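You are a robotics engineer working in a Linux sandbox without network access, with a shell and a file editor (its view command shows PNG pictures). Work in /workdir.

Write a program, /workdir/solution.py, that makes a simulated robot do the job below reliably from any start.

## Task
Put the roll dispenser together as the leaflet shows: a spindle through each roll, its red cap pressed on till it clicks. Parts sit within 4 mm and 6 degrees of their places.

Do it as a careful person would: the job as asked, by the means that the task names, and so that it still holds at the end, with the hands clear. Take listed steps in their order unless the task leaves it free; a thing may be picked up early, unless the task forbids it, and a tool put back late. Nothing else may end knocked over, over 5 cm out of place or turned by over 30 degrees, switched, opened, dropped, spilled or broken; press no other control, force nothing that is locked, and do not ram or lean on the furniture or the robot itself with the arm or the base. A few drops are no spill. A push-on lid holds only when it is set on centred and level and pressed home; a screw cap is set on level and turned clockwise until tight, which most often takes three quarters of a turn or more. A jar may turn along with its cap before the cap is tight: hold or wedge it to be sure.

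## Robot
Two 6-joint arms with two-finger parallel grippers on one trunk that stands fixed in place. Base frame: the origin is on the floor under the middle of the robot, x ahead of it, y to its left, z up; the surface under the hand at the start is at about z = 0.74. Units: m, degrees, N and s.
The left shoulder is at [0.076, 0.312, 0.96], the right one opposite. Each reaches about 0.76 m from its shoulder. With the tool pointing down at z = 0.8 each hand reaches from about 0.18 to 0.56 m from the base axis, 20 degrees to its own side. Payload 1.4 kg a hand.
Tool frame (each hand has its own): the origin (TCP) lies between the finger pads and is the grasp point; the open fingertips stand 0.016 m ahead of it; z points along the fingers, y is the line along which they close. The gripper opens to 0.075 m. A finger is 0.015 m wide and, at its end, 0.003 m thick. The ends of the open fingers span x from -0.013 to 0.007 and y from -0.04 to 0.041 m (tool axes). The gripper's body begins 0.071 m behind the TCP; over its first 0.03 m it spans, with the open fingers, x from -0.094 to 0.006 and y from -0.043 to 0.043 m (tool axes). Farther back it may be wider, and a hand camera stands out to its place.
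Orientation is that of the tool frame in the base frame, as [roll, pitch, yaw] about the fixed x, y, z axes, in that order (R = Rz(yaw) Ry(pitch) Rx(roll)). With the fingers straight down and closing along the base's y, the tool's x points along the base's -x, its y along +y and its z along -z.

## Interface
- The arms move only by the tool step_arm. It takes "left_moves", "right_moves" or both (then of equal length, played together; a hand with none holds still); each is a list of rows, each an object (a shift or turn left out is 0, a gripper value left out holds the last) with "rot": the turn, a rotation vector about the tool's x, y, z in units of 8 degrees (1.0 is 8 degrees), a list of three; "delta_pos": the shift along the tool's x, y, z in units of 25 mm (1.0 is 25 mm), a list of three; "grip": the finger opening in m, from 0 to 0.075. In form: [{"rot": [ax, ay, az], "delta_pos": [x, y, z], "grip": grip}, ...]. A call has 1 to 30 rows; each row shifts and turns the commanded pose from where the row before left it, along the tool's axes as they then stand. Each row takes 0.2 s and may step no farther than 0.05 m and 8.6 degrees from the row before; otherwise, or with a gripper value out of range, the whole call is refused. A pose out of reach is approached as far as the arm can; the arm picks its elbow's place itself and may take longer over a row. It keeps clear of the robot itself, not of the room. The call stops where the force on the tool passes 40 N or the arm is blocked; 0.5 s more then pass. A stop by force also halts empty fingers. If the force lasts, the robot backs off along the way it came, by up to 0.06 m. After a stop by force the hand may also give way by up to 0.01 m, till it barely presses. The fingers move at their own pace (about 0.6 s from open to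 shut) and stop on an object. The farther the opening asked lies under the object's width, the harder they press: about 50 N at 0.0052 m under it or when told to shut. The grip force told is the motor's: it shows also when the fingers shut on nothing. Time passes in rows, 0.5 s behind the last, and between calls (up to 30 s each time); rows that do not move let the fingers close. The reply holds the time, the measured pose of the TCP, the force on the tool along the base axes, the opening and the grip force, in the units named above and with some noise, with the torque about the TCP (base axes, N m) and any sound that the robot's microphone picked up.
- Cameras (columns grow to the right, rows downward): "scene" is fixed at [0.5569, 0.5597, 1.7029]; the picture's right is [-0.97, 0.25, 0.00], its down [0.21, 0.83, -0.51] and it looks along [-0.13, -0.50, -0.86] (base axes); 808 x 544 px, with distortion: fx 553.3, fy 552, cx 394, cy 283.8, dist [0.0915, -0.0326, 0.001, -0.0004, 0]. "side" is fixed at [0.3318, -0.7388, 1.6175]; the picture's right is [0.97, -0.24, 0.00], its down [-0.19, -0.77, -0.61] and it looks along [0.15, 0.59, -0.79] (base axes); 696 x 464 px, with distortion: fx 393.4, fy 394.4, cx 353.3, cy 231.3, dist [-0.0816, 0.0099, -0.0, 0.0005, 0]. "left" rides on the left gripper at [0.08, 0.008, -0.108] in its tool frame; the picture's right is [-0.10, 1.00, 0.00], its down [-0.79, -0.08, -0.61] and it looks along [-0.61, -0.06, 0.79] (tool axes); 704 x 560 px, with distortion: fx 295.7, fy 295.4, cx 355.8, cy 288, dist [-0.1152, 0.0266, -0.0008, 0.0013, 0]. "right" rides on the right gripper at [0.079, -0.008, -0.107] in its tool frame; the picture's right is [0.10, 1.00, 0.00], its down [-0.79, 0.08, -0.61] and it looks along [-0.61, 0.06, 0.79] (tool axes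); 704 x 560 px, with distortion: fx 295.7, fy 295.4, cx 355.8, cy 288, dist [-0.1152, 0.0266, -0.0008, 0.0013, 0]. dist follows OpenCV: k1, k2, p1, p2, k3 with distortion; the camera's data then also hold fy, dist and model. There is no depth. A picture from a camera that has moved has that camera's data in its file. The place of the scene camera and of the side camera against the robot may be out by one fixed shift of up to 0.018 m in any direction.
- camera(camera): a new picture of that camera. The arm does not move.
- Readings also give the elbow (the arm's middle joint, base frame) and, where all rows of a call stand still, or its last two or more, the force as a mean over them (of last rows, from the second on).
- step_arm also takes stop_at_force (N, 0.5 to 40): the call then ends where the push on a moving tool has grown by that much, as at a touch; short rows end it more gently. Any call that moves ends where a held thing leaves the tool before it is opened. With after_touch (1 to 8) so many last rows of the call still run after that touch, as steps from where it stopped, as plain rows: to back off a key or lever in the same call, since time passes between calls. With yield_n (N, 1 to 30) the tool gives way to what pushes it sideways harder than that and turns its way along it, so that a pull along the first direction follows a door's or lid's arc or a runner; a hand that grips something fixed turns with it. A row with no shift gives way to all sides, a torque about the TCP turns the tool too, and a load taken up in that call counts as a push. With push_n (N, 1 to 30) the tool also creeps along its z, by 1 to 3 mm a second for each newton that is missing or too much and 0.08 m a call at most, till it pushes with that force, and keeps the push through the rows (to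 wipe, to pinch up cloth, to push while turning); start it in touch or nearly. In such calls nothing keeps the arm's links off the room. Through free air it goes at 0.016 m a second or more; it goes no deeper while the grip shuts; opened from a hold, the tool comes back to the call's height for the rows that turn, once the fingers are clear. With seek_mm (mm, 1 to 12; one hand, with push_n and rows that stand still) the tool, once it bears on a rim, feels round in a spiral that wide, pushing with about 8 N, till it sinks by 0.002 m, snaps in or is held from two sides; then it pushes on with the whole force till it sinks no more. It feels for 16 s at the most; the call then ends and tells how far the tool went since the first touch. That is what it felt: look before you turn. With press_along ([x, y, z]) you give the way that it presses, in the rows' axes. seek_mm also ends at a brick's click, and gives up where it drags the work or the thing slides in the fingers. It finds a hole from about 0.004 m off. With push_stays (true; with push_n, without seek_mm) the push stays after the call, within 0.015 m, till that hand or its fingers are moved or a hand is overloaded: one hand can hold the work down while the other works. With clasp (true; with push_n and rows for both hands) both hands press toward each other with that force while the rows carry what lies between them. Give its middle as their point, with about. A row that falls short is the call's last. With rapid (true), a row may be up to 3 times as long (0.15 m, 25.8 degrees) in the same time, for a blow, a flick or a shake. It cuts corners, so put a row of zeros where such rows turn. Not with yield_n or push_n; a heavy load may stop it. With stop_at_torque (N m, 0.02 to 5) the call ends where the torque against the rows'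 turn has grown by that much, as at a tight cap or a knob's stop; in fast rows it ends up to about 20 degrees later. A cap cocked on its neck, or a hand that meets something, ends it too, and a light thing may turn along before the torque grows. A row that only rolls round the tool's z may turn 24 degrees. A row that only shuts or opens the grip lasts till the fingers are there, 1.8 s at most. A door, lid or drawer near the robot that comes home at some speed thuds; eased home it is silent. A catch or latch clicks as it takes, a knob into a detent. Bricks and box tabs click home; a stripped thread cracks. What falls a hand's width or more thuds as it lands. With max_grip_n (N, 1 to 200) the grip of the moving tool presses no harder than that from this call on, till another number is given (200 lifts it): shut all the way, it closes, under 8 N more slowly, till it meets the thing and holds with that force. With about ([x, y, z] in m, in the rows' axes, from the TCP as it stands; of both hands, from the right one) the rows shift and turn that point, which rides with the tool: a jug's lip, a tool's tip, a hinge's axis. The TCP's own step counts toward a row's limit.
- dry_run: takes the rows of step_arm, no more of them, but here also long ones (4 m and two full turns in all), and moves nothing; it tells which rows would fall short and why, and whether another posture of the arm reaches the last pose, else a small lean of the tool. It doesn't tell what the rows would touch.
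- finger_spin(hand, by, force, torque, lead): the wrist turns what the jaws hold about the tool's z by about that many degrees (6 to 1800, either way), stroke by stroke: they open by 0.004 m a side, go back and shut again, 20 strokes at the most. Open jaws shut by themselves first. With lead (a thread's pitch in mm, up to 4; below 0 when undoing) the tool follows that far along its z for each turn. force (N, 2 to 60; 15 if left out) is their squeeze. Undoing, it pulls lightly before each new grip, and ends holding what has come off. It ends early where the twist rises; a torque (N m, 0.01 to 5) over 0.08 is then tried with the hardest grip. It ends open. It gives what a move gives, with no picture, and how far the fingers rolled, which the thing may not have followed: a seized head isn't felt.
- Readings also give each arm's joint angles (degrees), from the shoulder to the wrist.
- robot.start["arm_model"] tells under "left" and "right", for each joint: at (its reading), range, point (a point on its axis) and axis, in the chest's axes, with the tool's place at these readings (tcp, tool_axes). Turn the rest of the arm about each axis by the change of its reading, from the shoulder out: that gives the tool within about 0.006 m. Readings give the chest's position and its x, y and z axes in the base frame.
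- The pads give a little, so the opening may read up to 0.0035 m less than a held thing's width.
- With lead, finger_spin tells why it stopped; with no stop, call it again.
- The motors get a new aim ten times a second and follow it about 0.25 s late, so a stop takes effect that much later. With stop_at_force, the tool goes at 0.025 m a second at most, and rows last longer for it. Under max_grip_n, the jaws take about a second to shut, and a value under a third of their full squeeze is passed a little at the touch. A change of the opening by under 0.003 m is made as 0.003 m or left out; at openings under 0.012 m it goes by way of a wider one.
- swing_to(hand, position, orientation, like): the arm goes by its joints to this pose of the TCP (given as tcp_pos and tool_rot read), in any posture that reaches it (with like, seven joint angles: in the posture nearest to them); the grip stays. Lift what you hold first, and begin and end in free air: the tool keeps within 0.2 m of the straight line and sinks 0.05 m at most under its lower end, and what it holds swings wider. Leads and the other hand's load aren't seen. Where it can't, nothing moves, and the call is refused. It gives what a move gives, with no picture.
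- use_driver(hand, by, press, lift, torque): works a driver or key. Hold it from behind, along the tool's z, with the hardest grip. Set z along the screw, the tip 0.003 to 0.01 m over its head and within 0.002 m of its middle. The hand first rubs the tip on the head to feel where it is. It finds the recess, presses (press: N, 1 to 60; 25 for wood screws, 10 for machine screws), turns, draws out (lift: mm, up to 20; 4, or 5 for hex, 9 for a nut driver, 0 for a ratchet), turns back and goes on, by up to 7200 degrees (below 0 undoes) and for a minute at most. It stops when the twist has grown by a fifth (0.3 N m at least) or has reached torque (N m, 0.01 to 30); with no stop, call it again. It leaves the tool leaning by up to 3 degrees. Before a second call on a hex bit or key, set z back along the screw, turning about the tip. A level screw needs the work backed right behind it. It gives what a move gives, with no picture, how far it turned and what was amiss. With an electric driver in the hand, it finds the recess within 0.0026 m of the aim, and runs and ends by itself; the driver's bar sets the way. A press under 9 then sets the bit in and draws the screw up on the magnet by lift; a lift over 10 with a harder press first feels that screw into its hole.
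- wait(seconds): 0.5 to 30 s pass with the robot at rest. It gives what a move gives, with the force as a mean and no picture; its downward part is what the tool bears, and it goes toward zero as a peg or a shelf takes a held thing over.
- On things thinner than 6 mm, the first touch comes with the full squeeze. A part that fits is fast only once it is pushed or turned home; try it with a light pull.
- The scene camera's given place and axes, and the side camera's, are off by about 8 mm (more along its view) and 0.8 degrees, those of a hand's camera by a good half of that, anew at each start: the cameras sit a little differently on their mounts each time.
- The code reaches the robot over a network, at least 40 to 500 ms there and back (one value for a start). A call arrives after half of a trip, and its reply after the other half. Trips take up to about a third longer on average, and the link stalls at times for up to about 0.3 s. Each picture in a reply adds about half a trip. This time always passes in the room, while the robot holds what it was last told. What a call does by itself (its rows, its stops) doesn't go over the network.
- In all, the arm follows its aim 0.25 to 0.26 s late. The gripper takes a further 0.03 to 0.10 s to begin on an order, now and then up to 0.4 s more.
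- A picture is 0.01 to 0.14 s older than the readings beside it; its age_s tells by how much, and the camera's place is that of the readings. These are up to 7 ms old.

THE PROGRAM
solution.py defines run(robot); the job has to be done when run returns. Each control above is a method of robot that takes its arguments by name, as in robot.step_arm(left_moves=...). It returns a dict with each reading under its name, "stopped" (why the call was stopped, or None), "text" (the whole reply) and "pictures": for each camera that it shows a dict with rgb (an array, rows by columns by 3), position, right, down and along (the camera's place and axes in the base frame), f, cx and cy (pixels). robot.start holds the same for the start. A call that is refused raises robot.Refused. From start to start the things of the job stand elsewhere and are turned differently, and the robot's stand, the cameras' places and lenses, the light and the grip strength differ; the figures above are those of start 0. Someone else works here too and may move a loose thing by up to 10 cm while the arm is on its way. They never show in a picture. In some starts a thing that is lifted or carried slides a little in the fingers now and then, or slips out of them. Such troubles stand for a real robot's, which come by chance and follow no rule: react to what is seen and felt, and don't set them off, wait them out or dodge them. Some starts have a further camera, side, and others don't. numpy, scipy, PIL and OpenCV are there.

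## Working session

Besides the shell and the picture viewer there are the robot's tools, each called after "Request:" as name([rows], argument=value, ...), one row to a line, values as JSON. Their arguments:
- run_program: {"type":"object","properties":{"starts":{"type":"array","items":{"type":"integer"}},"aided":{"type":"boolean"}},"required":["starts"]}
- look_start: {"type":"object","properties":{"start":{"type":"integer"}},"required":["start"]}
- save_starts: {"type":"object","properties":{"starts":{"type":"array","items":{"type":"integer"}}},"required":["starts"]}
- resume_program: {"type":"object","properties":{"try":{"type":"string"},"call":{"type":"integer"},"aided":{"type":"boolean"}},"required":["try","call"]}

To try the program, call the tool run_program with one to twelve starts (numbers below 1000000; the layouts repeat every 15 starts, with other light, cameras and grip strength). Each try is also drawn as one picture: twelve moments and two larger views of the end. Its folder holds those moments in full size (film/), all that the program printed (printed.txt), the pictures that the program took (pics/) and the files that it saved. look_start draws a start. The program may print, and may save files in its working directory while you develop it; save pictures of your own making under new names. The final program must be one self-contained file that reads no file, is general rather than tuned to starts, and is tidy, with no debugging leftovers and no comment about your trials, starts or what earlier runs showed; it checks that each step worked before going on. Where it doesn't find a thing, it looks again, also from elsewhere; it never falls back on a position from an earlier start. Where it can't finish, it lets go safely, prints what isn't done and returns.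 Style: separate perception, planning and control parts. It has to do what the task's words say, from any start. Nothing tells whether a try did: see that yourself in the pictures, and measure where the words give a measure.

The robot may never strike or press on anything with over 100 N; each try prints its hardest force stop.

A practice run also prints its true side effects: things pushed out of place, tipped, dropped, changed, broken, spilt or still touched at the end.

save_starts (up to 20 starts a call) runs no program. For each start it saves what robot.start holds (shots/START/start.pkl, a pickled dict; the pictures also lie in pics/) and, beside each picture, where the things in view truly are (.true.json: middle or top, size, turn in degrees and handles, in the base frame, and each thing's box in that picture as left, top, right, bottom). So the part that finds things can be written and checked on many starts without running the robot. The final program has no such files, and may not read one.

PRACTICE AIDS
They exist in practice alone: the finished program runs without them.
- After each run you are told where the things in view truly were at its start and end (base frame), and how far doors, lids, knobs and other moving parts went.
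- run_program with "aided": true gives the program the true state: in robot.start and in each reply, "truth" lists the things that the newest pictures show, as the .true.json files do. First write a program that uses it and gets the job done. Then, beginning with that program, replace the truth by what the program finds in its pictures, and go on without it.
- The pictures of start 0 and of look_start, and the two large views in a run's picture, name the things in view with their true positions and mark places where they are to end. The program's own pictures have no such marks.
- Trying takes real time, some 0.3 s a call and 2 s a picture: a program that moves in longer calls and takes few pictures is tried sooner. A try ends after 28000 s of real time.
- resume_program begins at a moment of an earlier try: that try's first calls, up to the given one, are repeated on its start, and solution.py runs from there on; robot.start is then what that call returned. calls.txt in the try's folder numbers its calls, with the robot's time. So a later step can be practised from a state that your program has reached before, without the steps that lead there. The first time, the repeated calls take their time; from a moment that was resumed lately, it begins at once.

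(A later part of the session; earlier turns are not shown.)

```bash
cd /workdir && cat src/f_eyes.py
```

```text
# ======================================================================================
# Perception: finding and following the things
# ======================================================================================
# Things that look like no other, and so can show where a camera stands.
LANDMARKS = ('frame', *ROLLS, 'bar')
# Parts of these larger things can be taken for the thing, so they have to be found first.
MISTAKABLE = {'white roll': ['frame'], 'bar': ['frame', 'rest'], **dict.fromkeys(SPINDLES, ['frame', 'rest', 'bar'])}
SEARCH_YAWS = {'leaflet': range(-140, -39, 2), **dict.fromkeys(('rest', *SPINDLES), range(0, 360, 4)),
               **dict.fromkeys(('frame', 'bar', *ROLLS), range(0, 180, 4)), **dict.fromkeys(CAPS, range(0, 180, 10))}


class Sweep:
    """Searches the whole table, as one picture shows it, for a shape's colours."""
    STEP = 0.004
    XS, YS = np.arange(0.0, 1.1, STEP), np.arange(-1.1, 1.1, STEP)
    GRID = np.stack(np.meshgrid(XS, YS, [0.0], indexing='ij'), -1).reshape(-1, 3)

    def __init__(self, view, camera):
        self.view, self.to_camera, self.pixels = view, inverse(camera), {}
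        blue = (self.layer(TABLE, BLUE) > 0).reshape(len(self.XS), -1).astype(np.uint8)
        top = self.GRID[cv2.morphologyEx(blue, cv2.MORPH_OPEN, np.ones((7, 7), np.uint8)).ravel() > 0, :2]
        self.low, self.high = (top.min(0), top.max(0)) if len(top) else (np.zeros(2), np.ones(2))
        low, high = np.maximum(self.low - 0.1, (0.12, -0.95)), np.minimum(self.high + 0.1, (0.9, 0.95))
        self.spots = np.flatnonzero(((self.GRID[:, :2] > low) & (self.GRID[:, :2] < high)).all(1))

    def layer(self, height, colour):
        """A plan of the colour at this height: 0.5 where it shows, -0.5 where not, 0 where hidden."""
        height = TABLE + round((height - TABLE) / 0.006) * 0.006
        if height not in self.pixels:
            self.pixels[height] = self.view.index(self.view.project(apply(self.to_camera, self.GRID + EZ * height)))
        return ((self.view.colours[colour] - 0.5) * self.view.open)[self.pixels[height]]

    def offsets(self, points, yaw):
        cells = np.round(points @ turn(EZ * yaw).T / self.STEP).astype(int)
        return cells[:, 0] * len(self.YS) + cells[:, 1]

    @staticmethod
    def mean(layer, spots, offsets):
        return layer.take(spots + offsets[:, None], mode='clip').mean(0)

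    def candidates(self, shape, lie, yaws, count=6):
        patches = [(apply(lie, points), colour) for points, colour in shape.patches]
        layers = [self.layer(points[:, 2].mean(), colour) for points, colour in patches]
        corners = apply(lie, np.vstack(shape.corners))
        low, high, main = corners.min(0) - 0.007, corners.max(0) + 0.007, patches[0][1]
        shares = lattice(*[np.linspace(0, 1, 7)] * 2, [0])
        ring = low + shares[(shares[:, :2] % 1 == 0).any(1)] * (high - low)
        around = np.minimum(self.layer(TABLE, main), self.layer(min(high[2] - 0.007, TABLE + 0.05), main))
        size = (high - low)[:2]
        stride = 2 if size.min() > 0.05 else 1
        spots = self.spots[(self.spots % len(self.YS) % stride == 0) & (self.spots // len(self.YS) % stride == 0)]
        found = []
        for yaw in yaws:
            offsets = [self.offsets(points, yaw) for points, _ in patches]
            left = spots
            for pair in offsets[0][[[1, -2], [2, -1]]]:
                left = left[self.mean(layers[0], left, pair) > 0.1]
            inside = np.mean([self.mean(layer, left, o) for layer, o in zip(layers, offsets)], 0)
            score = 2 * inside if patches[-1][1] == BLUE else inside - self.mean(around, left, self.offsets(ring, yaw))
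            found += [(score[k], left[k], yaw) for k in np.argsort(-score)[:30] if score[k] > 0.3]
        chosen = []
        for score, spot, yaw in sorted(found, reverse=True):
            if len(chosen) < count and all(norm(self.GRID[spot] - p) > np.clip(0.4 * size.min(), 0.025, 0.05) for p, _ in chosen):
                chosen.append((self.GRID[spot], yaw))
        return [flat_pose(*p, yaw) @ lie for p, yaw in chosen]


class Eyes:
    """Brings each new picture into the belief."""

    def __init__(self, belief):
        self.belief = belief
        self.given_mount, self.table_tone, self.calibrated = {}, {}, set()

    def see(self, name, picture, tool=None, wanted=()):
        """Follows the known things, searches for the others, and returns those that it saw.

        A thing that is wanted or should show, but isn't seen at its place, is searched for, too.
        """
        belief, camera = self.belief, f'camera {name}'
        self.place_camera(name, picture, tool)
        view = View(picture, self.table_tone.get(name))
        self.table_tone[name] = view.table_tone
        if name in HANDS and name not in self.calibrated and not belief.load(name):
            self.calibrate(name, view)
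        self.cover_robot(view, camera)
        before = belief.snapshot()
        seen, amiss = self.follow_all(view, camera, wanted)
        if self.is_astray(seen, amiss):
            belief.restore(before)
            belief.loosen(*((f'joints {name}', np.eye(6) * (1.5 * DEG) ** 2) if name in HANDS else (camera, spread(6, 0.6))))
            seen, amiss = self.follow_all(view, camera, wanted)
            if self.is_astray(seen, amiss):
                belief.restore(before)
                return set()
        if belief.known() and min(self.doubt(thing, camera) for thing in belief.known()) > 0.015:
            return seen
        sweep = Sweep(view, belief.pose(camera))
        for thing in THINGS:
            sought = thing not in belief.parent or thing in amiss and belief.parent[thing] in (None, 'rest')
            if sought and self.search(thing, sweep, camera):
                seen.add(thing)
        if name == 'scene':
            belief.table_top = sweep.low, sweep.high
        for cap in seen.intersection(CAPS):
            if belief.parent[cap] is None:
                self.tell_ends(cap, view, camera)
        return seen

    def place_camera(self, name, picture, tool):
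        belief, camera = self.belief, f'camera {name}'
        axes = np.c_[picture['right'], picture['down'], picture['along']]
        given = pose(picture['position'], Rotation.from_matrix(axes).as_matrix())
        if name not in HANDS:
            if not belief.knows(camera):
                belief.put(camera, None, given, spread(10, 0.8))
        elif name in self.given_mount:
            belief.set_reading(name, given @ inverse(self.given_mount[name]))
        else:
            self.given_mount[name] = inverse(tool) @ given
            belief.put(camera, name, self.given_mount[name], spread(4.5, 0.4))

    def calibrate(self, hand, view):
        belief, camera = self.belief, f'camera {hand}'
        sighting = Fitter(view, FingerEdges(belief.opening[hand])).fit(*belief.expected(hand, camera), spread(0.3, 0.3))
        if sighting and sighting.matched > 0.7:
            belief.learn(hand, camera, sighting)
            self.calibrated.add(hand)

    def cover_robot(self, view, camera):
        belief = self.belief
        to_camera = inverse(belief.pose(camera))
        for corners in mount_shape().corners:
            view.cover(apply(to_camera, lattice(*np.linspace(corners.min(0), corners.max(0), 8).T)))
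        for hand in HANDS:
            own = camera == f'camera {hand}'
            for corners in belief.gripper(hand).corners[:-1 if own else None]:
                points = np.vstack([corners, (corners[:, None] + corners).reshape(-1, 3) / 2])
                view.cover(apply(to_camera @ belief.pose(hand), points))
            if not own:
                centres = belief.balls(hand, belief.joints(hand))
                balls = apply(to_camera, centres[:, None] + ARM_RADIUS * unit(lattice(*[(-1, 0, 1)] * 3)))
                for pair in zip(balls, balls[1:]):
                    view.cover(np.vstack(pair))

    def fitter(self, thing, view, camera):
        belief = self.belief
        to_camera = inverse(belief.pose(camera))
        others = [(belief.shapes[name], to_camera @ belief.pose(name)) for name in belief.known() if name != thing]
        return Fitter(view, belief.shapes[thing], others)

    def doubt(self, thing, camera):
        return np.sqrt(np.trace(self.belief.expected(thing, camera)[1][:3, :3]))

    def follow_all(self, view, camera, wanted):
        """Returns the things that were seen, and those that should have been."""
        belief, seen = self.belief, set()
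        things = [thing for thing in belief.known() if self.is_in_view(thing, view, camera)]
        due = [thing for thing in things if thing != 'rest' and (thing in wanted or self.should_show(thing, view, camera))]

        def rank(thing):
            if thing not in LANDMARKS:
                return 1 + (thing in ('leaflet', 'rest'))
            sighting = self.sight(thing, view, camera, np.zeros((6, 6)), self.doubt(thing, camera) > 0.01)
            return -sighting.matched ** 2 * sighting.share * (1.5 if thing == 'frame' else 1) if sighting else 0
        things.sort(key=rank)
        for may_have_moved, thing in itertools.product((False, True), things):
            if thing not in seen and belief.knows(thing) and (seen or thing in LANDMARKS or self.doubt(thing, camera) < 0.012):
                if self.follow(thing, view, camera, may_have_moved):
                    seen.add(thing)
        return seen, set(due) - seen

    @staticmethod
    def is_astray(seen, amiss):
        """Where most things fail to show, the camera's place is wrong rather than theirs."""
        return len(amiss & {*ROLLS, *CAPS}) > max(1, len(seen & {'frame', *ROLLS, *CAPS}))

    def is_in_view(self, thing, view, camera):
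        belief = self.belief
        if belief.parent[thing] in HANDS:
            return thing not in SPINDLES or camera != f'camera {belief.parent[thing]}'
        points = np.vstack([points for points, _ in belief.shapes[thing].patches])
        return view.shows(view.project(apply(belief.relative(thing, camera)[0], points))).any()

    def sight(self, thing, view, camera, play, strict):
        """A believable sighting of a known thing that has this much play on its parent, or None."""
        belief = self.belief
        expected, cov = belief.expected(thing, camera)
        axes = twist_turn((inverse(belief.pose(camera)) @ belief.pose(belief.parent[thing]))[:3, :3])
        sighting = self.fitter(thing, view, camera).fit(expected, cov + axes @ play @ axes.T, self.floor(thing))
        return sighting if self.believable(sighting, strict) else None

    def follow(self, thing, view, camera, may_have_moved):
        belief = self.belief
        play = belief.play(thing, may_have_moved)
        sighting = self.sight(thing, view, camera, play, may_have_moved or self.doubt(thing, camera) > 0.01)
        if sighting is None:
            if may_have_moved and belief.parent[thing] not in HANDS and thing != 'rest' and self.is_gone(thing, view, camera):
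                belief.forget(thing)
            return False
        belief.loosen(thing, play)
        if belief.surprise(thing, camera, sighting) > 22:
            belief.loosen(thing, -play)
            return False
        belief.learn(thing, camera, sighting)
        return True

    @staticmethod
    def believable(sighting, strict):
        if sighting is None or sighting.coloured < (0.35 if sighting.matched > 0.8 else 0.55):
            return False
        if strict:
            return sighting.matched > 0.64 and sighting.count >= 30 and sighting.share > 0.4
        return sighting.matched > 0.5 and sighting.count >= 20

    @staticmethod
    def floor(thing):
        """The least error of a sighting; the leaflet's sheet is only roughly known."""
        return spread(6, 1.5) if thing == 'leaflet' else spread(0.25, 0.1)

    def should_show(self, thing, view, camera):
        points = apply(self.belief.relative(thing, camera)[0], self.belief.shapes[thing].patches[0][0])
        return self.fitter(thing, view, camera).in_plain_view(points).mean() > 0.7

    def is_gone(self, thing, view, camera):
        """Whether a thing's place lies in plain view and doesn't show its colour."""
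        fitter, (expected, cov) = self.fitter(thing, view, camera), self.belief.expected(thing, camera)
        deviation = np.sqrt(np.diag(cov)[:3])
        points, colour = fitter.shape.patches[0]
        points = apply(expected, points)
        plain = fitter.in_plain_view(points)
        if norm(deviation) > 0.02 or plain.mean() < 0.5:
            return False
        shifts = lattice((-2, -1, 0, 1, 2), (-2, -1, 0, 1, 2), [0]) * deviation
        return view.suits(view.project(points[plain] + shifts[:, None]), colour).mean(1).max() < 0.45

    def places(self, thing, sweep):
        """Groups of poses at which a thing may lie, the likeliest first."""
        belief = self.belief
        if not all(map(belief.knows, MISTAKABLE.get(thing, ()))):
            return
        lies = [stance(thing)]
        if thing in SPINDLES:
            yield from ([T] for T in belief.pose('rest') @ REST_SLOTS if not self.is_taken(thing, T))
            lies.append(pose(EZ * TABLE) @ REST_SLOTS[1])
        quarters = 4 if thing in ('frame', *CAPS) else 1
        for k, lie in enumerate(lies):
            for place in sweep.candidates(self.sought_shape(thing), lie, np.array(SEARCH_YAWS[thing]) * DEG):
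                if not self.is_taken(thing, place, on_table=k == 0):
                    yield [nudged(place, np.r_[0, 0, 0, EZ * quarter * np.pi / 2]) for quarter in range(quarters)]

    def sought_shape(self, thing):
        """The rest is searched for once, while the spindles still lie on it."""
        return rest_shape(True) if thing == 'rest' else self.belief.shapes[thing]

    def search(self, thing, sweep, camera):
        belief, before = self.belief, self.belief.snapshot()
        for group in self.places(thing, sweep):
            found = [self.try_place(thing, T, sweep.view, camera) for T in group]
            if any(found):
                sighting, T = max(filter(None, found), key=lambda entry: entry[0].evidence)
                belief.forget(thing)
                belief.put(thing, None, T, lying(60, 30))
                belief.learn(thing, camera, sighting)
                for spindle, slot in zip(SPINDLES, REST_SLOTS) if thing == 'rest' else ():
                    belief.put(spindle, 'rest', slot, spread((2, 0.7, 0.7), 0.3))
                return True
        belief.restore(before)
        return False

    def try_place(self, thing, T, view, camera):
        """A good sighting near a pose on the table, and that pose bettered; or None."""
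        belief = self.belief
        for _ in range(2):
            belief.put(thing, None, T, lying(8, 20 if thing in CAPS else 5))
            fitter = Fitter(view, self.sought_shape(thing), self.fitter(thing, view, camera).others)
            sighting = fitter.fit(*self.around(thing, camera), self.floor(thing))
            if sighting is None or sighting.matched < 0.35:
                return None
            seen = belief.pose(camera) @ sighting.pose
            T = nudged(T, twist_between(T, seen) * (1, 1, 0, 0, 0, 1))
            least = 0.64 if thing in ('frame', 'rest') else 0.7
            if self.believable(sighting, True) and sighting.matched > least and sighting.matched * sighting.share > 0.42:
                whole = thing not in SPINDLES or fitter.shows_patch(sighting.pose, 1)
                return (sighting, T) if whole and not self.is_taken(thing, seen) else None
        return None

    def around(self, thing, camera):
        """The pose to fit a candidate from: its place in the picture is known, its tilt and distance less so."""
        expected, cov = self.belief.expected(thing, camera)
        ray = unit(expected[:3, 3])
        across = np.c_[np.eye(3) - np.outer(ray, ray), np.zeros((3, 3))]
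        cov = cov - cov @ across.T @ np.linalg.solve(across @ cov @ across.T + np.eye(3) * 0.008 ** 2, across @ cov)
        return expected, cov

    def is_taken(self, thing, T, on_table=False):
        """Whether another thing fills that place."""
        belief = self.belief
        points = apply(T, belief.shapes[thing].patches[0][0])
        others = [name for name in belief.known() if thing not in (name, belief.parent[name]) and (on_table or name != 'rest')]
        return any((belief.shapes[name].distance(apply(inverse(belief.pose(name)), points)) < 0.006).mean() > 0.4
                   for name in others)

    def tell_ends(self, cap, view, camera):
        """The bore is darker than the rim round it; the closed end is even."""
        belief = self.belief
        T = belief.relative(cap, camera)[0]
        slant = -unit(T[:3, 3]) @ T[:3, 0]
        bore_size = abs(slant) * 0.012 * view.focus[0] / T[2, 3]
        ring = np.array([turn(EX * angle) @ EY for angle in np.arange(12) * np.pi / 6])
        middle, rim = (apply(T, EX * np.sign(slant) * CAP_HALF + ring * radius) for radius in (0.002, 0.01))
        if bore_size > 3.5 and self.fitter(cap, view, camera).in_plain_view(middle).all():
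            ratio = np.median(view.redness(view.project(middle))) / np.median(view.redness(view.project(rim)))
            vote = (ramp(ratio, 0.85, 0.72) - 0.7 * ramp(ratio, 0.86, 0.94)) * ramp(bore_size, 3, 8)
            belief.mouth_votes[cap] += vote * np.sign(slant)
            if belief.mouth_votes[cap] < 0:
                belief.mouth_votes[cap] *= -1
                belief.local[cap] = belief.local[cap] @ HALF_TURN
```

```bash
cd /workdir && cat src/g_plan.py src/h_work.py
```

```text
# ======================================================================================
# Planning: clearance and ways through the air
# ======================================================================================
FAR = 0.03
HAND_BALLS = ((-0.044, 0, -0.08), (0.06, 0, -0.11))


@functools.lru_cache(maxsize=None)
def hand_skin():
    """Points on the shut hand, the way that each goes as it opens, and the margin that each keeps."""
    shape = gripper_shape(20)
    fine, coarse = shape.skin(5 * MM), shape.skin(16 * MM)
    points = np.vstack([fine[fine[:, 2] > -0.025], coarse[coarse[:, 2] <= -0.025]])
    points = np.vstack([points[shape.distance(points) > -1 * MM], WRIST_IN_TOOL])
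    way = np.outer(np.sign(points[:, 1]) * (points[:, 2] > -0.06), EY / 2)
    return points - 0.02 * way, way, np.r_[0.007 * ramp(-points[:-1, 2], 0.0, 0.07), 0.055]


@functools.lru_cache(maxsize=None)
def thing_skin(shape):
    return shape.skin(0.016 if min(shape.high - shape.low) > 0.05 else 0.01)


class Space:
    """The table, the known things and the other arm at each of the given postures, as obstacles for one hand."""

    def __init__(self, belief, hand, skip=(), postures=()):
        self.belief, self.hand, other = belief, hand, OTHER[hand]
        solids = [(belief.shapes[name], belief.pose(name), 0.015 if name == 'leaflet' else 0.0)
                  for name in belief.known() if name not in skip and belief.parent[name] != hand]
        solids.append((mount_shape(), np.eye(4), 0.0))
        solids += [(belief.gripper(other), belief.tool_at(other, q), 0.008) for q in postures]
        self.arm = np.reshape([belief.balls(other, q) for q in postures], (-1, 3))
        self.hands = np.reshape([apply(belief.tool_at(other, q), HAND_BALLS) for q in postures], (-1, 3))
        self.solids = [(shape, inverse(T), margin) for shape, T, margin in solids]
        boxes = np.array([apply(T, lattice(*zip(s.low - margin, s.high + margin))) for s, T, margin in solids])
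        self.lows, self.highs = boxes.min(1), boxes.max(1)

    def gaps(self, poses, points, margins=0.0, table=1.0, far=FAR):
        """For each pose, how far its points stay from everything (far at most); table scales the height."""
        poses = np.reshape(poses, (-1, 4, 4))
        world = poses[:, :3, :3] @ points.T + poses[:, :3, 3:]
        margins = np.broadcast_to(margins, len(points))
        gaps = np.minimum((world[:, 2] - TABLE - margins).min(1) * table, far)
        low, high = world - margins - far, world + margins + far
        overlap = (low.min((0, 2)) < self.highs) & (high.max((0, 2)) > self.lows)
        for k in np.flatnonzero(overlap.all(1)):
            shape, back, margin = self.solids[k]
            near = ((low < self.highs[k, :, None]) & (high > self.lows[k, :, None])).all(1) & (gaps[:, None] > 0)
            which, point = np.nonzero(near)
            if len(which):
                np.minimum.at(gaps, which, shape.distance(apply(back, world[which, :, point])) - margins[point] - margin)
        for centre in self.arm:
            if norm(np.clip(centre, low.min((0, 2)), high.max((0, 2))) - centre) < ARM_RADIUS:
                gaps = np.minimum(gaps, (norm(world - centre[:, None], axis=1) - margins).min(1) - ARM_RADIUS - 0.01)
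        return gaps

    def hand_gaps(self, tools, opening, table=1.0, far=FAR):
        points, way, margins = hand_skin()
        return self.gaps(tools, points + opening * way, margins, table, far)

    def moving_gaps(self, joints, opening):
        """The same at these joint angles, for the hand, what it holds, and its arm against the other one."""
        belief, load = self.belief, self.belief.load(self.hand)
        tools = np.array([belief.tool_at(self.hand, q) for q in joints])
        gaps = self.hand_gaps(tools, opening)
        if load:
            gaps = np.minimum(gaps, self.gaps(tools @ belief.local[load], thing_skin(belief.shapes[load])))
        arms = np.array([belief.balls(self.hand, q) for q in joints])
        apart = norm(arms[:, :, None] - np.vstack([self.arm, self.hands]), axis=3).min((1, 2), initial=1.0)
        return np.minimum(gaps, apart - 2 * ARM_RADIUS - 0.01)


def joint_line(a, b, step=4 * DEG):
    return np.linspace(a, b, int(np.abs((b - a) * (1.3, 1.3, 1, 1, 1, 0.7)).max() / step) + 2)[1:]


def plan_way(belief, hand, goal, opening):
    """Joint angles to go through toward the goal, over the things; None if there is no clear way."""
    space, start = Space(belief, hand, postures=[belief.joints(OTHER[hand])]), belief.joints(hand)

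    def raised(q, angle):
        q = q + np.array([0, -1.2, 0.2, 1, 0, 0]) * angle * DEG
        q[3] = min(q[3], JOINT_HIGH[3] - 3 * DEG + belief.local[f'joints {hand}'][3])
        return q
    ends, best = space.moving_gaps([start, goal], opening), (-np.inf, None)
    if ends[1] < min(ends[0], 0):
        return None
    for up, down in sorted(itertools.product((0, 6, 14, 26), repeat=2), key=sum):
        corners = [start] + [raised(q, angle) for q, angle in ((start, up), (goal, down)) if angle] + [goal]
        way = np.vstack([joint_line(a, b) for a, b in zip(corners, corners[1:])])
        steps = np.arange(len(way))
        needed = np.minimum(np.minimum(ends[0] + 2 * MM * steps, ends[1] + 2 * MM * steps[::-1]) - 3 * MM, 0.025)
        found = space.moving_gaps(way, opening)
        if (found >= needed).all():
            return corners[1:]
        if (found >= np.minimum(needed, 0.008)).all() and (found - needed).min() > best[0]:
            best = (found - needed).min(), corners[1:]
    return best[1]


def plan_view(belief, hands, targets, rays, distances, postures=()):
    """A hand and a pose of its tool from which its camera sees the targets, the first along one of the rays."""
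    rolls = np.array([turn(EZ * roll * DEG) for roll in range(0, 360, 20)])
    aims = np.array([facing(unit((u, v, 1))).T for u, v in ((0, -0.5), (0, -0.25), (0.5, -0.45), (-0.5, -0.45))])
    turns = (np.array([facing(ray) for ray in rays])[:, None, None] @ rolls[:, None] @ aims).reshape(len(rays), -1, 3, 3)
    cameras = np.tile(np.eye(4), (len(distances), *turns.shape[:2], 1, 1))
    cameras[..., :3, :3] = turns
    cameras[..., :3, 3] = targets[0] - np.multiply.outer(distances, rays)[:, :, None]
    cameras = cameras.reshape(-1, 4, 4)
    points = (targets - cameras[:, None, :3, 3]) @ cameras[:, :3, :3]
    u, v = np.abs(points[..., 0] / points[..., 2]), points[..., 1] / points[..., 2]
    hidden = (points[..., 2] < 0.05) | (u > 1.05) | (v < -0.9) | (v > np.maximum(u - 0.5, -0.2))
    entries = []
    for hand in hands:
        tools = cameras @ inverse(belief.local[f'camera {hand}'])
        q, room = belief.joints_for(hand, tools)
        costs = 6 * hidden.mean(1) + 2 * ramp(room, 12 * DEG, 2 * DEG) + 0.5 * norm(q - belief.joints(hand), axis=1)
        space = Space(belief, hand, postures=postures)
        for k in [k for k in np.argsort(costs) if room[k] > 2 * DEG][:150]:
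            if space.moving_gaps([q[k]], OPEN)[0] > 0.025:
                entries.append((costs[k], hand, tools[k]))
                break
    return min(entries, key=lambda entry: entry[0])[1:] if entries else None


def facing(ray):
    """A rotation that turns z into the ray."""
    side = unit(np.cross(ray, EX if abs(ray[0]) < 0.8 else EY))
    return np.c_[side, np.cross(ray, side), ray]


def downward(azimuths, tilts):
    """Rays that slant down by these tilts from the vertical, toward these azimuths."""
    return np.array([turn(EZ * azimuth) @ turn(EY * -tilt * DEG) @ -EZ for azimuth in azimuths for tilt in tilts])


# ======================================================================================
# Planning: grasps
# ======================================================================================
def grasp_pose(along, pitch, flip, depth):
    """The tool in the frame of a long thing that it takes from above; the pitch leans it toward +x."""
    R = turn(EY * pitch) @ turn(EZ * np.pi * flip) @ TOOL_DOWN
    return pose(EX * along - R[:, 2] * depth, R)


def backed(tool, distance):
    """The tool drawn back along its fingers."""
    return tool @ pose(EZ * -distance)


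HOVER = 0.065
# One end of a transfer: its choices, each a row of poses of the thing (the first is where the fingers
# close or open), what each choice costs, the fingers' opening, and what may be touched.
Station = namedtuple('Station', 'places costs opening skip')
Grasps = namedtuple('Grasps', 'poses costs')
Choice = namedtuple('Choice', 'cost hand grasp picks')


def tools_at(station, grasps):
    """Tool poses by grasp, choice and step; the last two steps lead away along the fingers."""
    tools = station.places @ np.reshape(grasps, (-1, 1, 1, 4, 4))
    return np.concatenate([tools, backed(tools[:, :, :1], 0.03), backed(tools[:, :, :1], HOVER)], 2)


def reach_costs(belief, hand, tools, leeway):
    room = belief.joints_for(hand, tools)[1].min(-1) + leeway * 2.5 * DEG
    return np.where(room > 2 * DEG, 2 * ramp(room, 10 * DEG, 2 * DEG) ** 2, np.inf)


def cheapest(space, station, tools, costs, limit, leeway):
    """The cost and number of the station's best choice, with its clearance counted in."""
    best, order = (np.inf, None), np.argsort(costs)
    for batch in np.split(order, range(6, len(order), 6)):
        batch = batch[costs[batch] < min(limit, best[0] - 0.5)]
        if not len(batch):
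            break
        gaps = space.hand_gaps(tools[batch, 0], station.opening, 2.5, 0.008) + leeway * 2 * MM
        for k, gap in sorted(zip(batch, gaps), key=lambda entry: costs[entry[0]] + narrowness(entry[1])):
            if costs[k] + narrowness(gap) < min(limit, best[0]):
                gap = min(gap, space.hand_gaps(tools[k, 1:], station.opening, 2.5, 0.008).min() + leeway * 2 * MM)
                best = min(best, (costs[k] + narrowness(gap), k), key=lambda entry: entry[0])
    return best


def narrowness(gap):
    return 3 * ramp(gap, 6.5 * MM, 1.5 * MM) ** 2 if gap > 1.5 * MM else np.inf


def choose_grasp(belief, hands, grasps, stations, leeway=False, enough=8):
    """The hand, the grasp and the choice at each station that cost the least together, or None.

    With leeway, the margins that a first plan keeps may be used up.
    """
    entries, best = [], Choice(np.inf, None, None, None)
    tools = [tools_at(station, grasps.poses) for station in stations]
    for hand in hands:
        costs = [station.costs + reach_costs(belief, hand, T, leeway) for station, T in zip(stations, tools)]
        spaces = [Space(belief, hand, station.skip) for station in stations]
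        bounds = grasps.costs + sum(c.min(1) for c in costs)
        entries += [(bounds[g], g, hand, costs, spaces) for g in np.flatnonzero(np.isfinite(bounds))]
    for total, g, hand, costs, spaces in sorted(entries, key=lambda entry: entry[0])[:80]:
        enough -= best.hand is not None
        if total >= best.cost - 0.1 or enough < 0:
            break
        picks = []
        for station, T, c, space in zip(stations, tools, costs, spaces):
            if total < best.cost:
                total -= c[g].min()
                cost, k = cheapest(space, station, T[g], c[g], best.cost - total, leeway)
                total, picks = total + cost, picks + [k]
        if total < best.cost:
            best = Choice(total, hand, grasps.poses[g], picks)
    return best if best.hand else None


def one_grasp(grasp):
    return Grasps(grasp[None], np.zeros(1))


def keep_grasp(belief, hand, grasp, stations):
    return choose_grasp(belief, [hand], one_grasp(grasp), stations, leeway=True)


def grasps_of(alongs, pitches, depth, along_unit=30):
    """All grasps at these places (mm) and pitches (degrees); those in the middle and upright cost least."""
    table = lattice(alongs, pitches, (0, 1))
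    poses = np.array([grasp_pose(along * MM, pitch * DEG, flip, depth) for along, pitch, flip in table])
    return Grasps(poses, (table[:, 0] / along_unit) ** 2 + (table[:, 1] / 30) ** 2)


def usual_grasps(grasps):
    """The cheapest grasp of each orientation."""
    poses = grasps.poses[np.argsort(grasps.costs)]
    return poses[np.sort(np.unique(poses[:, :3, :3].round(3) + 0.0, axis=0, return_index=True)[1])]


def round_station(rows, costs, opening, skip, most_lean, lifts=(0,)):
    """Any of these rows of poses, with the hand leaning sideways by up to so many degrees, if need be a little high."""
    table = lattice(range(len(rows)), np.linspace(-1, 1, 2 * (most_lean // 6) + 1) * most_lean, lifts)
    places = [shifted(np.array(rows[int(k)]) @ spun(EX * lean * DEG), EZ * lift * MM) for k, lean, lift in table]
    costs = np.array(costs)[table[:, 0].astype(int)] + 2 * (table[:, 1] / max(most_lean, 1)) ** 2 + (table[:, 2] / 4) ** 2
    return Station(np.array(places), costs, opening, skip)


def upright_grasp(local):
    """The tool as seen from the round thing in it, rolled about the thing's axis till it stands above."""
    grasp = inverse(local)
    return spun(EX * -np.arctan2(grasp[1, 2], -grasp[2, 2])) @ grasp
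# ======================================================================================
# Planning: how each part is held, and where it goes
# ======================================================================================
SPINDLE_HOME, SPINDLE_START, CAP_HOME, CAP_START = 0.004, 0.258, -0.127, -0.152
BAR_SEAT = pose((0, PEG_ROW, PLATE_TOP + 0.011))
ABOVE = 0.05
Hold = namedtuple('Hold', 'width opening force')
HOLDS = {'frame': Hold(0.008, 0.03, 200), 'bar': Hold(0.02, 0.036, 200),
         **dict.fromkeys(ROLLS, Hold(0.044, 0.058, 20)), **dict.fromkeys(SPINDLES + CAPS, Hold(0.027, 0.044, 200))}


def end_grasps(side, table):
    """Grasps of a knob or cap in which the fingers point toward the frame but stay off its wall."""
    poses = [grasp_pose(side * along * MM, side * pitch * DEG, flip, 0.006) for along, pitch, flip, _ in table]
    return Grasps(np.array(poses), np.array(table)[:, 3])


def wall_grasps():
    """The frame is drawn by the tooth of a wall that is nearest to its middle."""
    grasps = grasps_of([0], range(-30, 31, 10), 0.0)
    teeth = [pose((side * 0.109, -0.008, 0.04), turn(EZ * np.pi / 2)) for side in (1, -1)]
    return Grasps(np.vstack([tooth @ grasps.poses for tooth in teeth]), np.tile(grasps.costs, 2))


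KNOB_GRASPS = end_grasps(1, [(125.5, 25, 0, 0), (130, 33, 1, 0.3), (124.5, 16, 0, 0.2), (128, 40, 1, 0.6),
                             (124, 6, 0, 0.5), (124.5, -5, 0, 0.9), (126.5, 33, 0, 1)])
CAP_GRASPS = end_grasps(-1, [(2, 33, 1, 0), (6, 33, 0, 0.3), (1.5, 22, 1, 0.3), (4, 40, 0, 0.6),
                             (1.5, 10, 1, 0.7), (1.5, -2, 1, 1.2), (2.5, 42, 1, 1.3)])
# The hands and grasps that fit a part, and the wider choice of grasps that serves to shift it.
FITTING = {'frame': (HANDS, wall_grasps()), 'bar': (HANDS, grasps_of((-25, 0, 25), range(-27, 28, 9), 0.012)),
           **dict.fromkeys(ROLLS, (HANDS, grasps_of(range(-30, 31, 15), range(-36, 37, 9), 0.008))),
< truncated lines 281-285 >
...mkeys(CAPS, grasps_of([0], range(-45, 46, 9), 0.006))}


def on_axis(cradle, x=0.0, up=0.0):
    """A pose on a cradle's axis, in the frame's own axes."""
    return pose((x, CRADLES[cradle], AXIS_HEIGHT + up))


def spindle_pose(cradle, x, knob_up, tip_up):
    """The same for a spindle whose two ends ride so much above the axis."""
    slope = (knob_up - tip_up) / (KNOB_FACE + SPINDLE_HALF)
    return on_axis(cradle, x, tip_up + slope * SPINDLE_HALF) @ spun(EY * -slope)


def with_tip_moved(spindle, shift):
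    """A spindle's pose, swung about its knob."""
    knob = apply(spindle, EX * KNOB_FACE)
    return pose(knob) @ spun(np.cross(shift, EX) / (KNOB_FACE + SPINDLE_HALF)) @ pose(-knob) @ spindle


def pick_station(belief, name):
    """Where a thing lies now; the bar can be taken a little askew, as the jaws then square it."""
    most_lean = 0 if name == 'frame' else 18 if name == 'bar' else 42
    opening = 0.053 if name in ROLLS and belief.parent[name] == 'frame' else HOLDS[name].opening
    lifts = (0,) if most_lean == 0 else (0, 3, 6, 9) if name in ROLLS else (0, 3, 6) if name == 'bar' else (0, 2, 4)
    return round_station([[levelled(belief.pose(name))]], [0], opening, (), most_lean, lifts)


def seat_station(belief, name, seat):
    """A roll or the bar is lowered onto its seat in the frame, either way round."""
    places = [belief.pose('frame') @ seat @ way_round for way_round in BOTH_WAYS]
    opening, most_lean = (0.026, 0) if name == 'bar' else (0.053, 42)
    return round_station([[T, shifted(T, EZ * ABOVE)] for T in places], [0, 0], opening, (name,), most_lean)


LANE_STOPS = (SPINDLE_HOME, 0.016, 0.041, 0.08, 0.14, 0.19, 0.222, SPINDLE_START)


def lane_station(belief, name, cradle):
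    """A spindle's poses from home back to where it sets out; its knob rides high where it has to."""
    frame, rows, costs = belief.pose('frame'), [], []
    space = Space(belief, 'right', (name, 'frame', *ROLLS))
    for rise in (0, 1, 2):
        knob_ups = np.interp(LANE_STOPS, (0.01, 0.04, 0.16), (0.001, 0.002 + 0.002 * rise, 0.002 + 0.007 * rise))
        row = [frame @ spindle_pose(cradle, x, up, 0.003) for x, up in zip(LANE_STOPS, knob_ups)]
        rows.append(row + [shifted(row[-1], EZ * 0.03)])
        costs.append(0.3 * rise + narrowness(space.gaps(row, thing_skin(belief.shapes[name])).min()))
    return round_station(rows, costs, 0.042, (name,), 30)


def cap_station(belief, name, cradle):
    places = [belief.pose('frame') @ on_axis(cradle, x, up) for x, up in ((CAP_HOME, 0), (CAP_START, 0), (CAP_START, 0.03))]
    return round_station([places], [0], 0.042, (name, belief.seated(SPINDLES, cradle)), 30)


def plan_hook(belief, name):
    """A hand, and the two poses between which its shut fingers draw a long thing nearer."""
    bar, radius = levelled(belief.pose(name)), belief.shapes[name].high[1] / MM
    bar = bar if bar[:2, 1] @ (bar[:2, 3] - shoulder('left' if bar[1, 3] > 0 else 'right')[:2]) > 0 else bar @ HALF_TURN
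    table = lattice((-70, 0, 70), radius + np.arange(8, 33, 4), (-6, -2, 2, 5), range(20, 56, 5), (0, 15, 165, 180, 195, 345))
    poses = [pose(np.array([x, y, z]) * MM) @ pose(R=turn(EX * lean * DEG) @ turn(EZ * spin * DEG) @ TOOL_DOWN)
             @ pose(EZ * -0.016) for x, y, z, lean, spin in table]
    clear = Space(belief, 'right').hand_gaps(bar @ poses, 0.0, far=0.008) > 2 * MM
    grasps = Grasps(np.array(poses)[clear], (table[:, 1] / 20 + table[:, 2] / 4 + table[:, 3] / 30)[clear])
    row = [bar @ pose(EY * -way) for way in (0, 0.04, 0.075)]
    choice = choose_grasp(belief, HANDS, grasps, [Station(np.array([row]), np.zeros(1), 0.0, (name,))])
    return choice and (choice.hand, row[0] @ choice.grasp, row[-1] @ choice.grasp)


# ======================================================================================
# Planning: room to work in
# ======================================================================================
# Areas in the frame's own axes (middle, half size): under the frame, at the spindles' way in,
# along all of their lane, and where the caps are pressed on.
FOOTPRINT = (0.0, 0.0), (0.113, 0.104)
GATE = (0.143, 0.016), (0.03, 0.088)
LANE = (0.265, 0.016), (0.152, 0.088)
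CAP_SIDE = (-0.185, 0.016), (0.075, 0.088)
LEANS = (-22, -11, 0, 11, 22)
Slide = namedtuple('Slide', 'cost way in_the_way')


def outside(areas, sites, points):
    """How far points stay outside the areas of a frame at one site or at many."""
    local = (points[..., :2] - sites[..., None, :2, 3]) @ sites[..., :2, :2]
    return np.min([(np.abs(local - middle) - half).max(-1) for middle, half in areas], 0)


def inside_table(belief, points):
    low, high = belief.table_top
    return np.minimum(points[..., :2] - low, high - points[..., :2]).min(-1)


def ground_plan(belief, names):
    points = np.vstack([apply(belief.pose(name), thing_skin(belief.shapes[name])) for name in names] + [np.zeros((1, 3))])
    points = points[points[:, 2] < TABLE + 0.12]
    return points[np.unique(np.round(points[:, :2] / 0.012), axis=0, return_index=True)[1]]


def lying_about(belief, names):
    return [name for name in names if belief.knows(name) and belief.parent[name] is None]


def fixtures(belief):
    """What stays where it is: the leaflet, the rest and the spindles on it."""
    return lying_about(belief, ('leaflet', 'rest')) + belief.children('rest')


def frame_gaps(belief, sites, names):
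    """How far the things stay from a frame at each of the sites."""
    return outside([FOOTPRINT], sites, ground_plan(belief, names)).min(-1)


def edge_gaps(belief, sites):
    """How far its corners stay inside the table's edge and in front of the robot's platform."""
    corners = np.swapaxes(sites[..., :3, :3] @ lattice((-0.113, 0.113), (-0.104, 0.104), [0]).T + sites[..., :3, 3:], -1, -2)
    return np.minimum(inside_table(belief, corners) + 0.025, corners[..., 0] - 0.165).min(-1)


def in_lanes(belief, sites, name):
    """Whether a thing lies where the spindles or the caps come in."""
    return (outside([LANE, CAP_SIDE], sites, ground_plan(belief, [name])).min(-1) < 0.015) & (name not in ROLLS)


def loose_things(belief):
    return lying_about(belief, (*ROLLS, *SPINDLES, *CAPS, 'bar'))


def rooms_along(belief, hands, rows, grasps, leans=LEANS):
    """The joints' least room along rows of poses, for each hand and grasp, at the lean that suits it best."""
    tools = np.array([[spun(EX * lean * DEG) @ grasp for grasp in grasps] for lean in leans])
    slant = 18 * DEG * (1 + tools[:, :, 2, 2])
    return np.concatenate([(belief.joints_for(hand, rows[..., None, None, :, :] @ tools)[1].min(-3) - slant).max(-2)
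                           for hand in hands], -1)


def fitting_rooms(belief, name, sites):
    """The same for fitting a part: by site of the frame, by cradle that it may go to, and by hand and grasp."""
    if name in SPINDLES + CAPS:
        xs = (CAP_HOME, CAP_START) if name in CAPS else (SPINDLE_HOME, 0.09, 0.18, SPINDLE_START)
        rows = [[on_axis(cradle, x, 0.01) for x in xs] for cradle in (0, 2)]
    else:
        seat = BAR_SEAT if name == 'bar' else on_axis(ROLLS.index(name))
        rows = [[seat, shifted(seat, EZ * HOVER)]]
    hands, grasps = FITTING[name]
    return rooms_along(belief, hands, sites[:, None, None] @ rows, usual_grasps(grasps), LEANS if name in SPINDLES + CAPS else [0])


def work_costs(belief, sites):
    """How near to their limits the joints come at each site of the frame, and how many parts need two grasps."""
    rooms, costs = [], np.zeros(len(sites))
    for names in (SPINDLES, CAPS, ['bar'], ROLLS[:1]):
        hands, grasps = FITTING[names[0]]
        fits = fitting_rooms(belief, names[0], sites)
        rooms.append(fits.max(2).min(1))
        for name in filter(belief.knows, names):
            picks = rooms_along(belief, hands, belief.pose(name)[None], usual_grasps(grasps))
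            costs += 0.8 * ramp(np.minimum(fits, picks).max(2), 7 * DEG, 0).mean(1)
    room = np.min(rooms, 0)
    return np.where(room > DEG, costs + 4 * ramp(room, 14 * DEG, DEG) ** 2, np.inf)


def site_costs(belief, sites):
    """What speaks against doing the job at each site: the table's edge, fixtures, and the arms' reach."""
    fixed = ground_plan(belief, fixtures(belief))
    gap, gate, lane = (outside(areas, sites, fixed).min(1) for areas in ([FOOTPRINT], [GATE, CAP_SIDE], [LANE]))
    gap = np.minimum(gap, edge_gaps(belief, sites))
    costs = 3 * ramp(gap, 0.045, 0.015) ** 2 + 3 * ramp(gate, 0.05, 0.0) ** 2 + ramp(lane, 0.025, 0.0)
    costs[(gap < 0.015) | (gate < 0)] = np.inf
    for batch in np.array_split(np.flatnonzero(np.isfinite(costs)), 10):
        costs[batch] += work_costs(belief, sites[batch])
    return costs + 0.3 * sum(in_lanes(belief, sites, name) for name in loose_things(belief))


def plan_slide(belief, site):
    """The best way to slide the frame to a site, round a corner if need be, and what has to be shifted first."""
    start = belief.pose('frame')
    short = wrap(heading(site) - heading(start))
    angles = [short] + [short - np.copysign(2 * np.pi, short)] * bool(abs(short) > 120 * DEG)
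    table = lattice(*[np.arange(-3, 4) * 0.035] * 2, (0.05, 0.5, 0.95), angles)
    corners = np.c_[(start[:2, 3] + site[:2, 3]) / 2 + table[:, :2], table[:, 2] * table[:, 3]]
    ends = np.c_[np.tile(site[:2, 3], (len(table), 1)), table[:, 3]]
    states = np.concatenate([np.linspace(np.r_[start[:2, 3], 0], corners, 11), np.linspace(corners, ends, 11)[1:]])
    ways = flat_pose(states[..., 0], states[..., 1], TABLE, heading(start) + states[..., 2])

    def judged(gaps, least):
        return (gaps < min(gaps[0, 0] - 3 * MM, least)).any(0), 2 * (ramp(gaps, 0.035, 0.01) ** 2).mean(0)
    blocked, costs = judged(np.minimum(frame_gaps(belief, ways, fixtures(belief)), edge_gaps(belief, ways)), 0.014)
    costs += np.where(blocked, np.inf, 1.5 * norm(np.diff(states, axis=0) * (1, 1, 0.1), axis=2).sum(0))
    hits = {}
    for name in loose_things(belief):
        hits[name], tight = judged(frame_gaps(belief, ways, [name]), 0.02)
        costs += np.where(hits[name], 0.7, tight)
    best = np.argmin(costs)
    return Slide(costs[best], ways[:, best], [name for name in hits if hits[name][best]])


def slide_station(slide):
    """All of a slide or, where no one grasp can follow it that far, its first part."""
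    rows = [slide.way[np.linspace(last, 0, 21).round().astype(int)] for last in (20, 15, 11, 7)]
    costs = np.array([0, 3, 3.5, 4]) + (0 if np.isfinite(slide.cost) else np.inf)
    return Station(np.array(rows), costs, HOLDS['frame'].opening, ('frame', *slide.in_the_way))


def choose_site(belief):
    """Where the frame had best stand, so that one hand can work at each of its ends."""
    now = belief.pose('frame')
    x, y, yaw = lattice(range(320, 531, 15), range(-260, 381, 20), range(-120, -59, 6)).T
    sites = np.vstack([[now], flat_pose(x * MM, y * MM, TABLE, yaw * DEG)])
    costs = site_costs(belief, sites)
    guesses = costs + 1.5 * norm(sites[:, :2, 3] - now[:2, 3], axis=1)
    guesses += 0.7 * sum(frame_gaps(belief, sites, [name]) < 0.02 for name in loose_things(belief))
    tried, best = [], (costs[0] - 0.4, now)
    for k in np.argsort(guesses):
        if guesses[k] >= best[0] or len(tried) > 15:
            break
        if all(norm(sites[k, :2, 3] - place) > 0.025 for place in tried):
            tried.append(sites[k, :2, 3])
            slide = plan_slide(belief, sites[k])
            stations = [pick_station(belief, 'frame')._replace(skip=slide.in_the_way), slide_station(slide)]
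            if costs[k] + slide.cost < best[0] and choose_grasp(belief, *FITTING['frame'], stations):
                best = costs[k] + slide.cost, sites[k]
    return best[1]


def free_spots(belief, name, sites):
    """Poses of a thing on the table that are clear of the work at the frame's sites, and their room."""
    shape = belief.shapes[name]
    x, y, yaw = lattice(range(250, 581, 30), range(-600, 601, 30), range(0, 360, 30)).T
    spots = flat_pose(x * MM, y * MM, 0, yaw * DEG) @ stance(name)
    axis = spots[:, None, :3, 3] + spots[:, None, :3, 0] * np.linspace(shape.low[0], shape.high[0], 9)[:, None]
    others = ground_plan(belief, [other for other in belief.known() if other != name and belief.parent[other] not in HANDS])
    gaps = [cKDTree(others[:, :2]).query(axis[..., :2])[0], inside_table(belief, axis) - 0.01, axis[..., 0] - 0.18]
    gaps += [outside([FOOTPRINT], site, axis) - 0.015 for site in sites]
    for area, parts in ((LANE, SPINDLES), (GATE, CAPS), (CAP_SIDE, CAPS)):
        if name not in ROLLS and any(belief.parent.get(part) != 'frame' for part in parts):
            gaps.append(outside([area], sites[-1], axis))
    gap = np.min(gaps, (0, 2)) - shape.high[1]
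    return spots[gap > 0.024], gap[gap > 0.024]


def spot_station(belief, name, sites, targets=()):
    """The best free spots to which a thing can be brought, and from which it can go on to the frame.

    The frame is to stand at the last of the sites; the targets, where known, are the thing's stations there.
    """
    def linked(hands, grasps, elsewhere):
        rooms = [rooms_along(belief, hands, spots[:, None], backed(grasps, way), [0]) for way in (0, HOVER)]
        return np.min(rooms, 0) - 5 * np.maximum(min(elsewhere.max(), 7 * DEG) - elsewhere, 0)
    now, (spots, gap) = belief.pose(name), free_spots(belief, name, sites)
    if belief.parent[name] in HANDS:
        there = linked([belief.parent[name]], upright_grasp(belief.local[name])[None], np.zeros(1))
    else:
        grasps = usual_grasps(SHIFTING[name])
        there = linked(HANDS, grasps, rooms_along(belief, HANDS, levelled(now)[None], grasps))
    hands, grasps = FITTING[name][0], usual_grasps(FITTING[name][1])
    fits = fitting_rooms(belief, name, sites[-1][None])[0].min(0)
    if targets:
        choices = [choose_grasp(belief, [hand], one_grasp(grasp), targets) for hand in hands for grasp in grasps]
        fits = np.array([(8 - choice.cost if choice else -20) * DEG for choice in choices])
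    onward = linked(hands, grasps, fits)
    way = norm(spots[:, :2, 3] - now[:2, 3], axis=1)
    costs = 2 * ramp(gap, 0.06, 0.024) ** 2 + 1.5 * way + 3 * (way < 0.06) * (spots[:, :3, 0] @ now[:3, 0] > 0.9)
    costs += 2 * ramp(onward.max(1), 14 * DEG, 0) ** 2 + 10 * ramp(onward.max(1), 2 * DEG, -30 * DEG)
    order = np.argsort(costs + 12 * ramp(there.max(1), 6 * DEG, -10 * DEG))
    yaws = np.arctan2(spots[order, 1, 0], spots[order, 0, 0]).round(2)
    best = order[sorted({*range(16), *(k for yaw in set(yaws) for k in np.flatnonzero(yaws == yaw)[:2])})]
    tools = spots[best] @ grasps[onward[best].argmax(1) % len(grasps)]
    tight = ramp(Space(belief, hands[0], (name,)).hand_gaps(tools, HOLDS[name].opening, 9), 0.012, 0.002)
    rows = [[spots[k], shifted(spots[k], EZ * ABOVE)] for k in best]
    return round_station(rows, costs[best] + 5 * tight, HOLDS[name].opening, (name,), 0 if name == 'bar' else 18)
```

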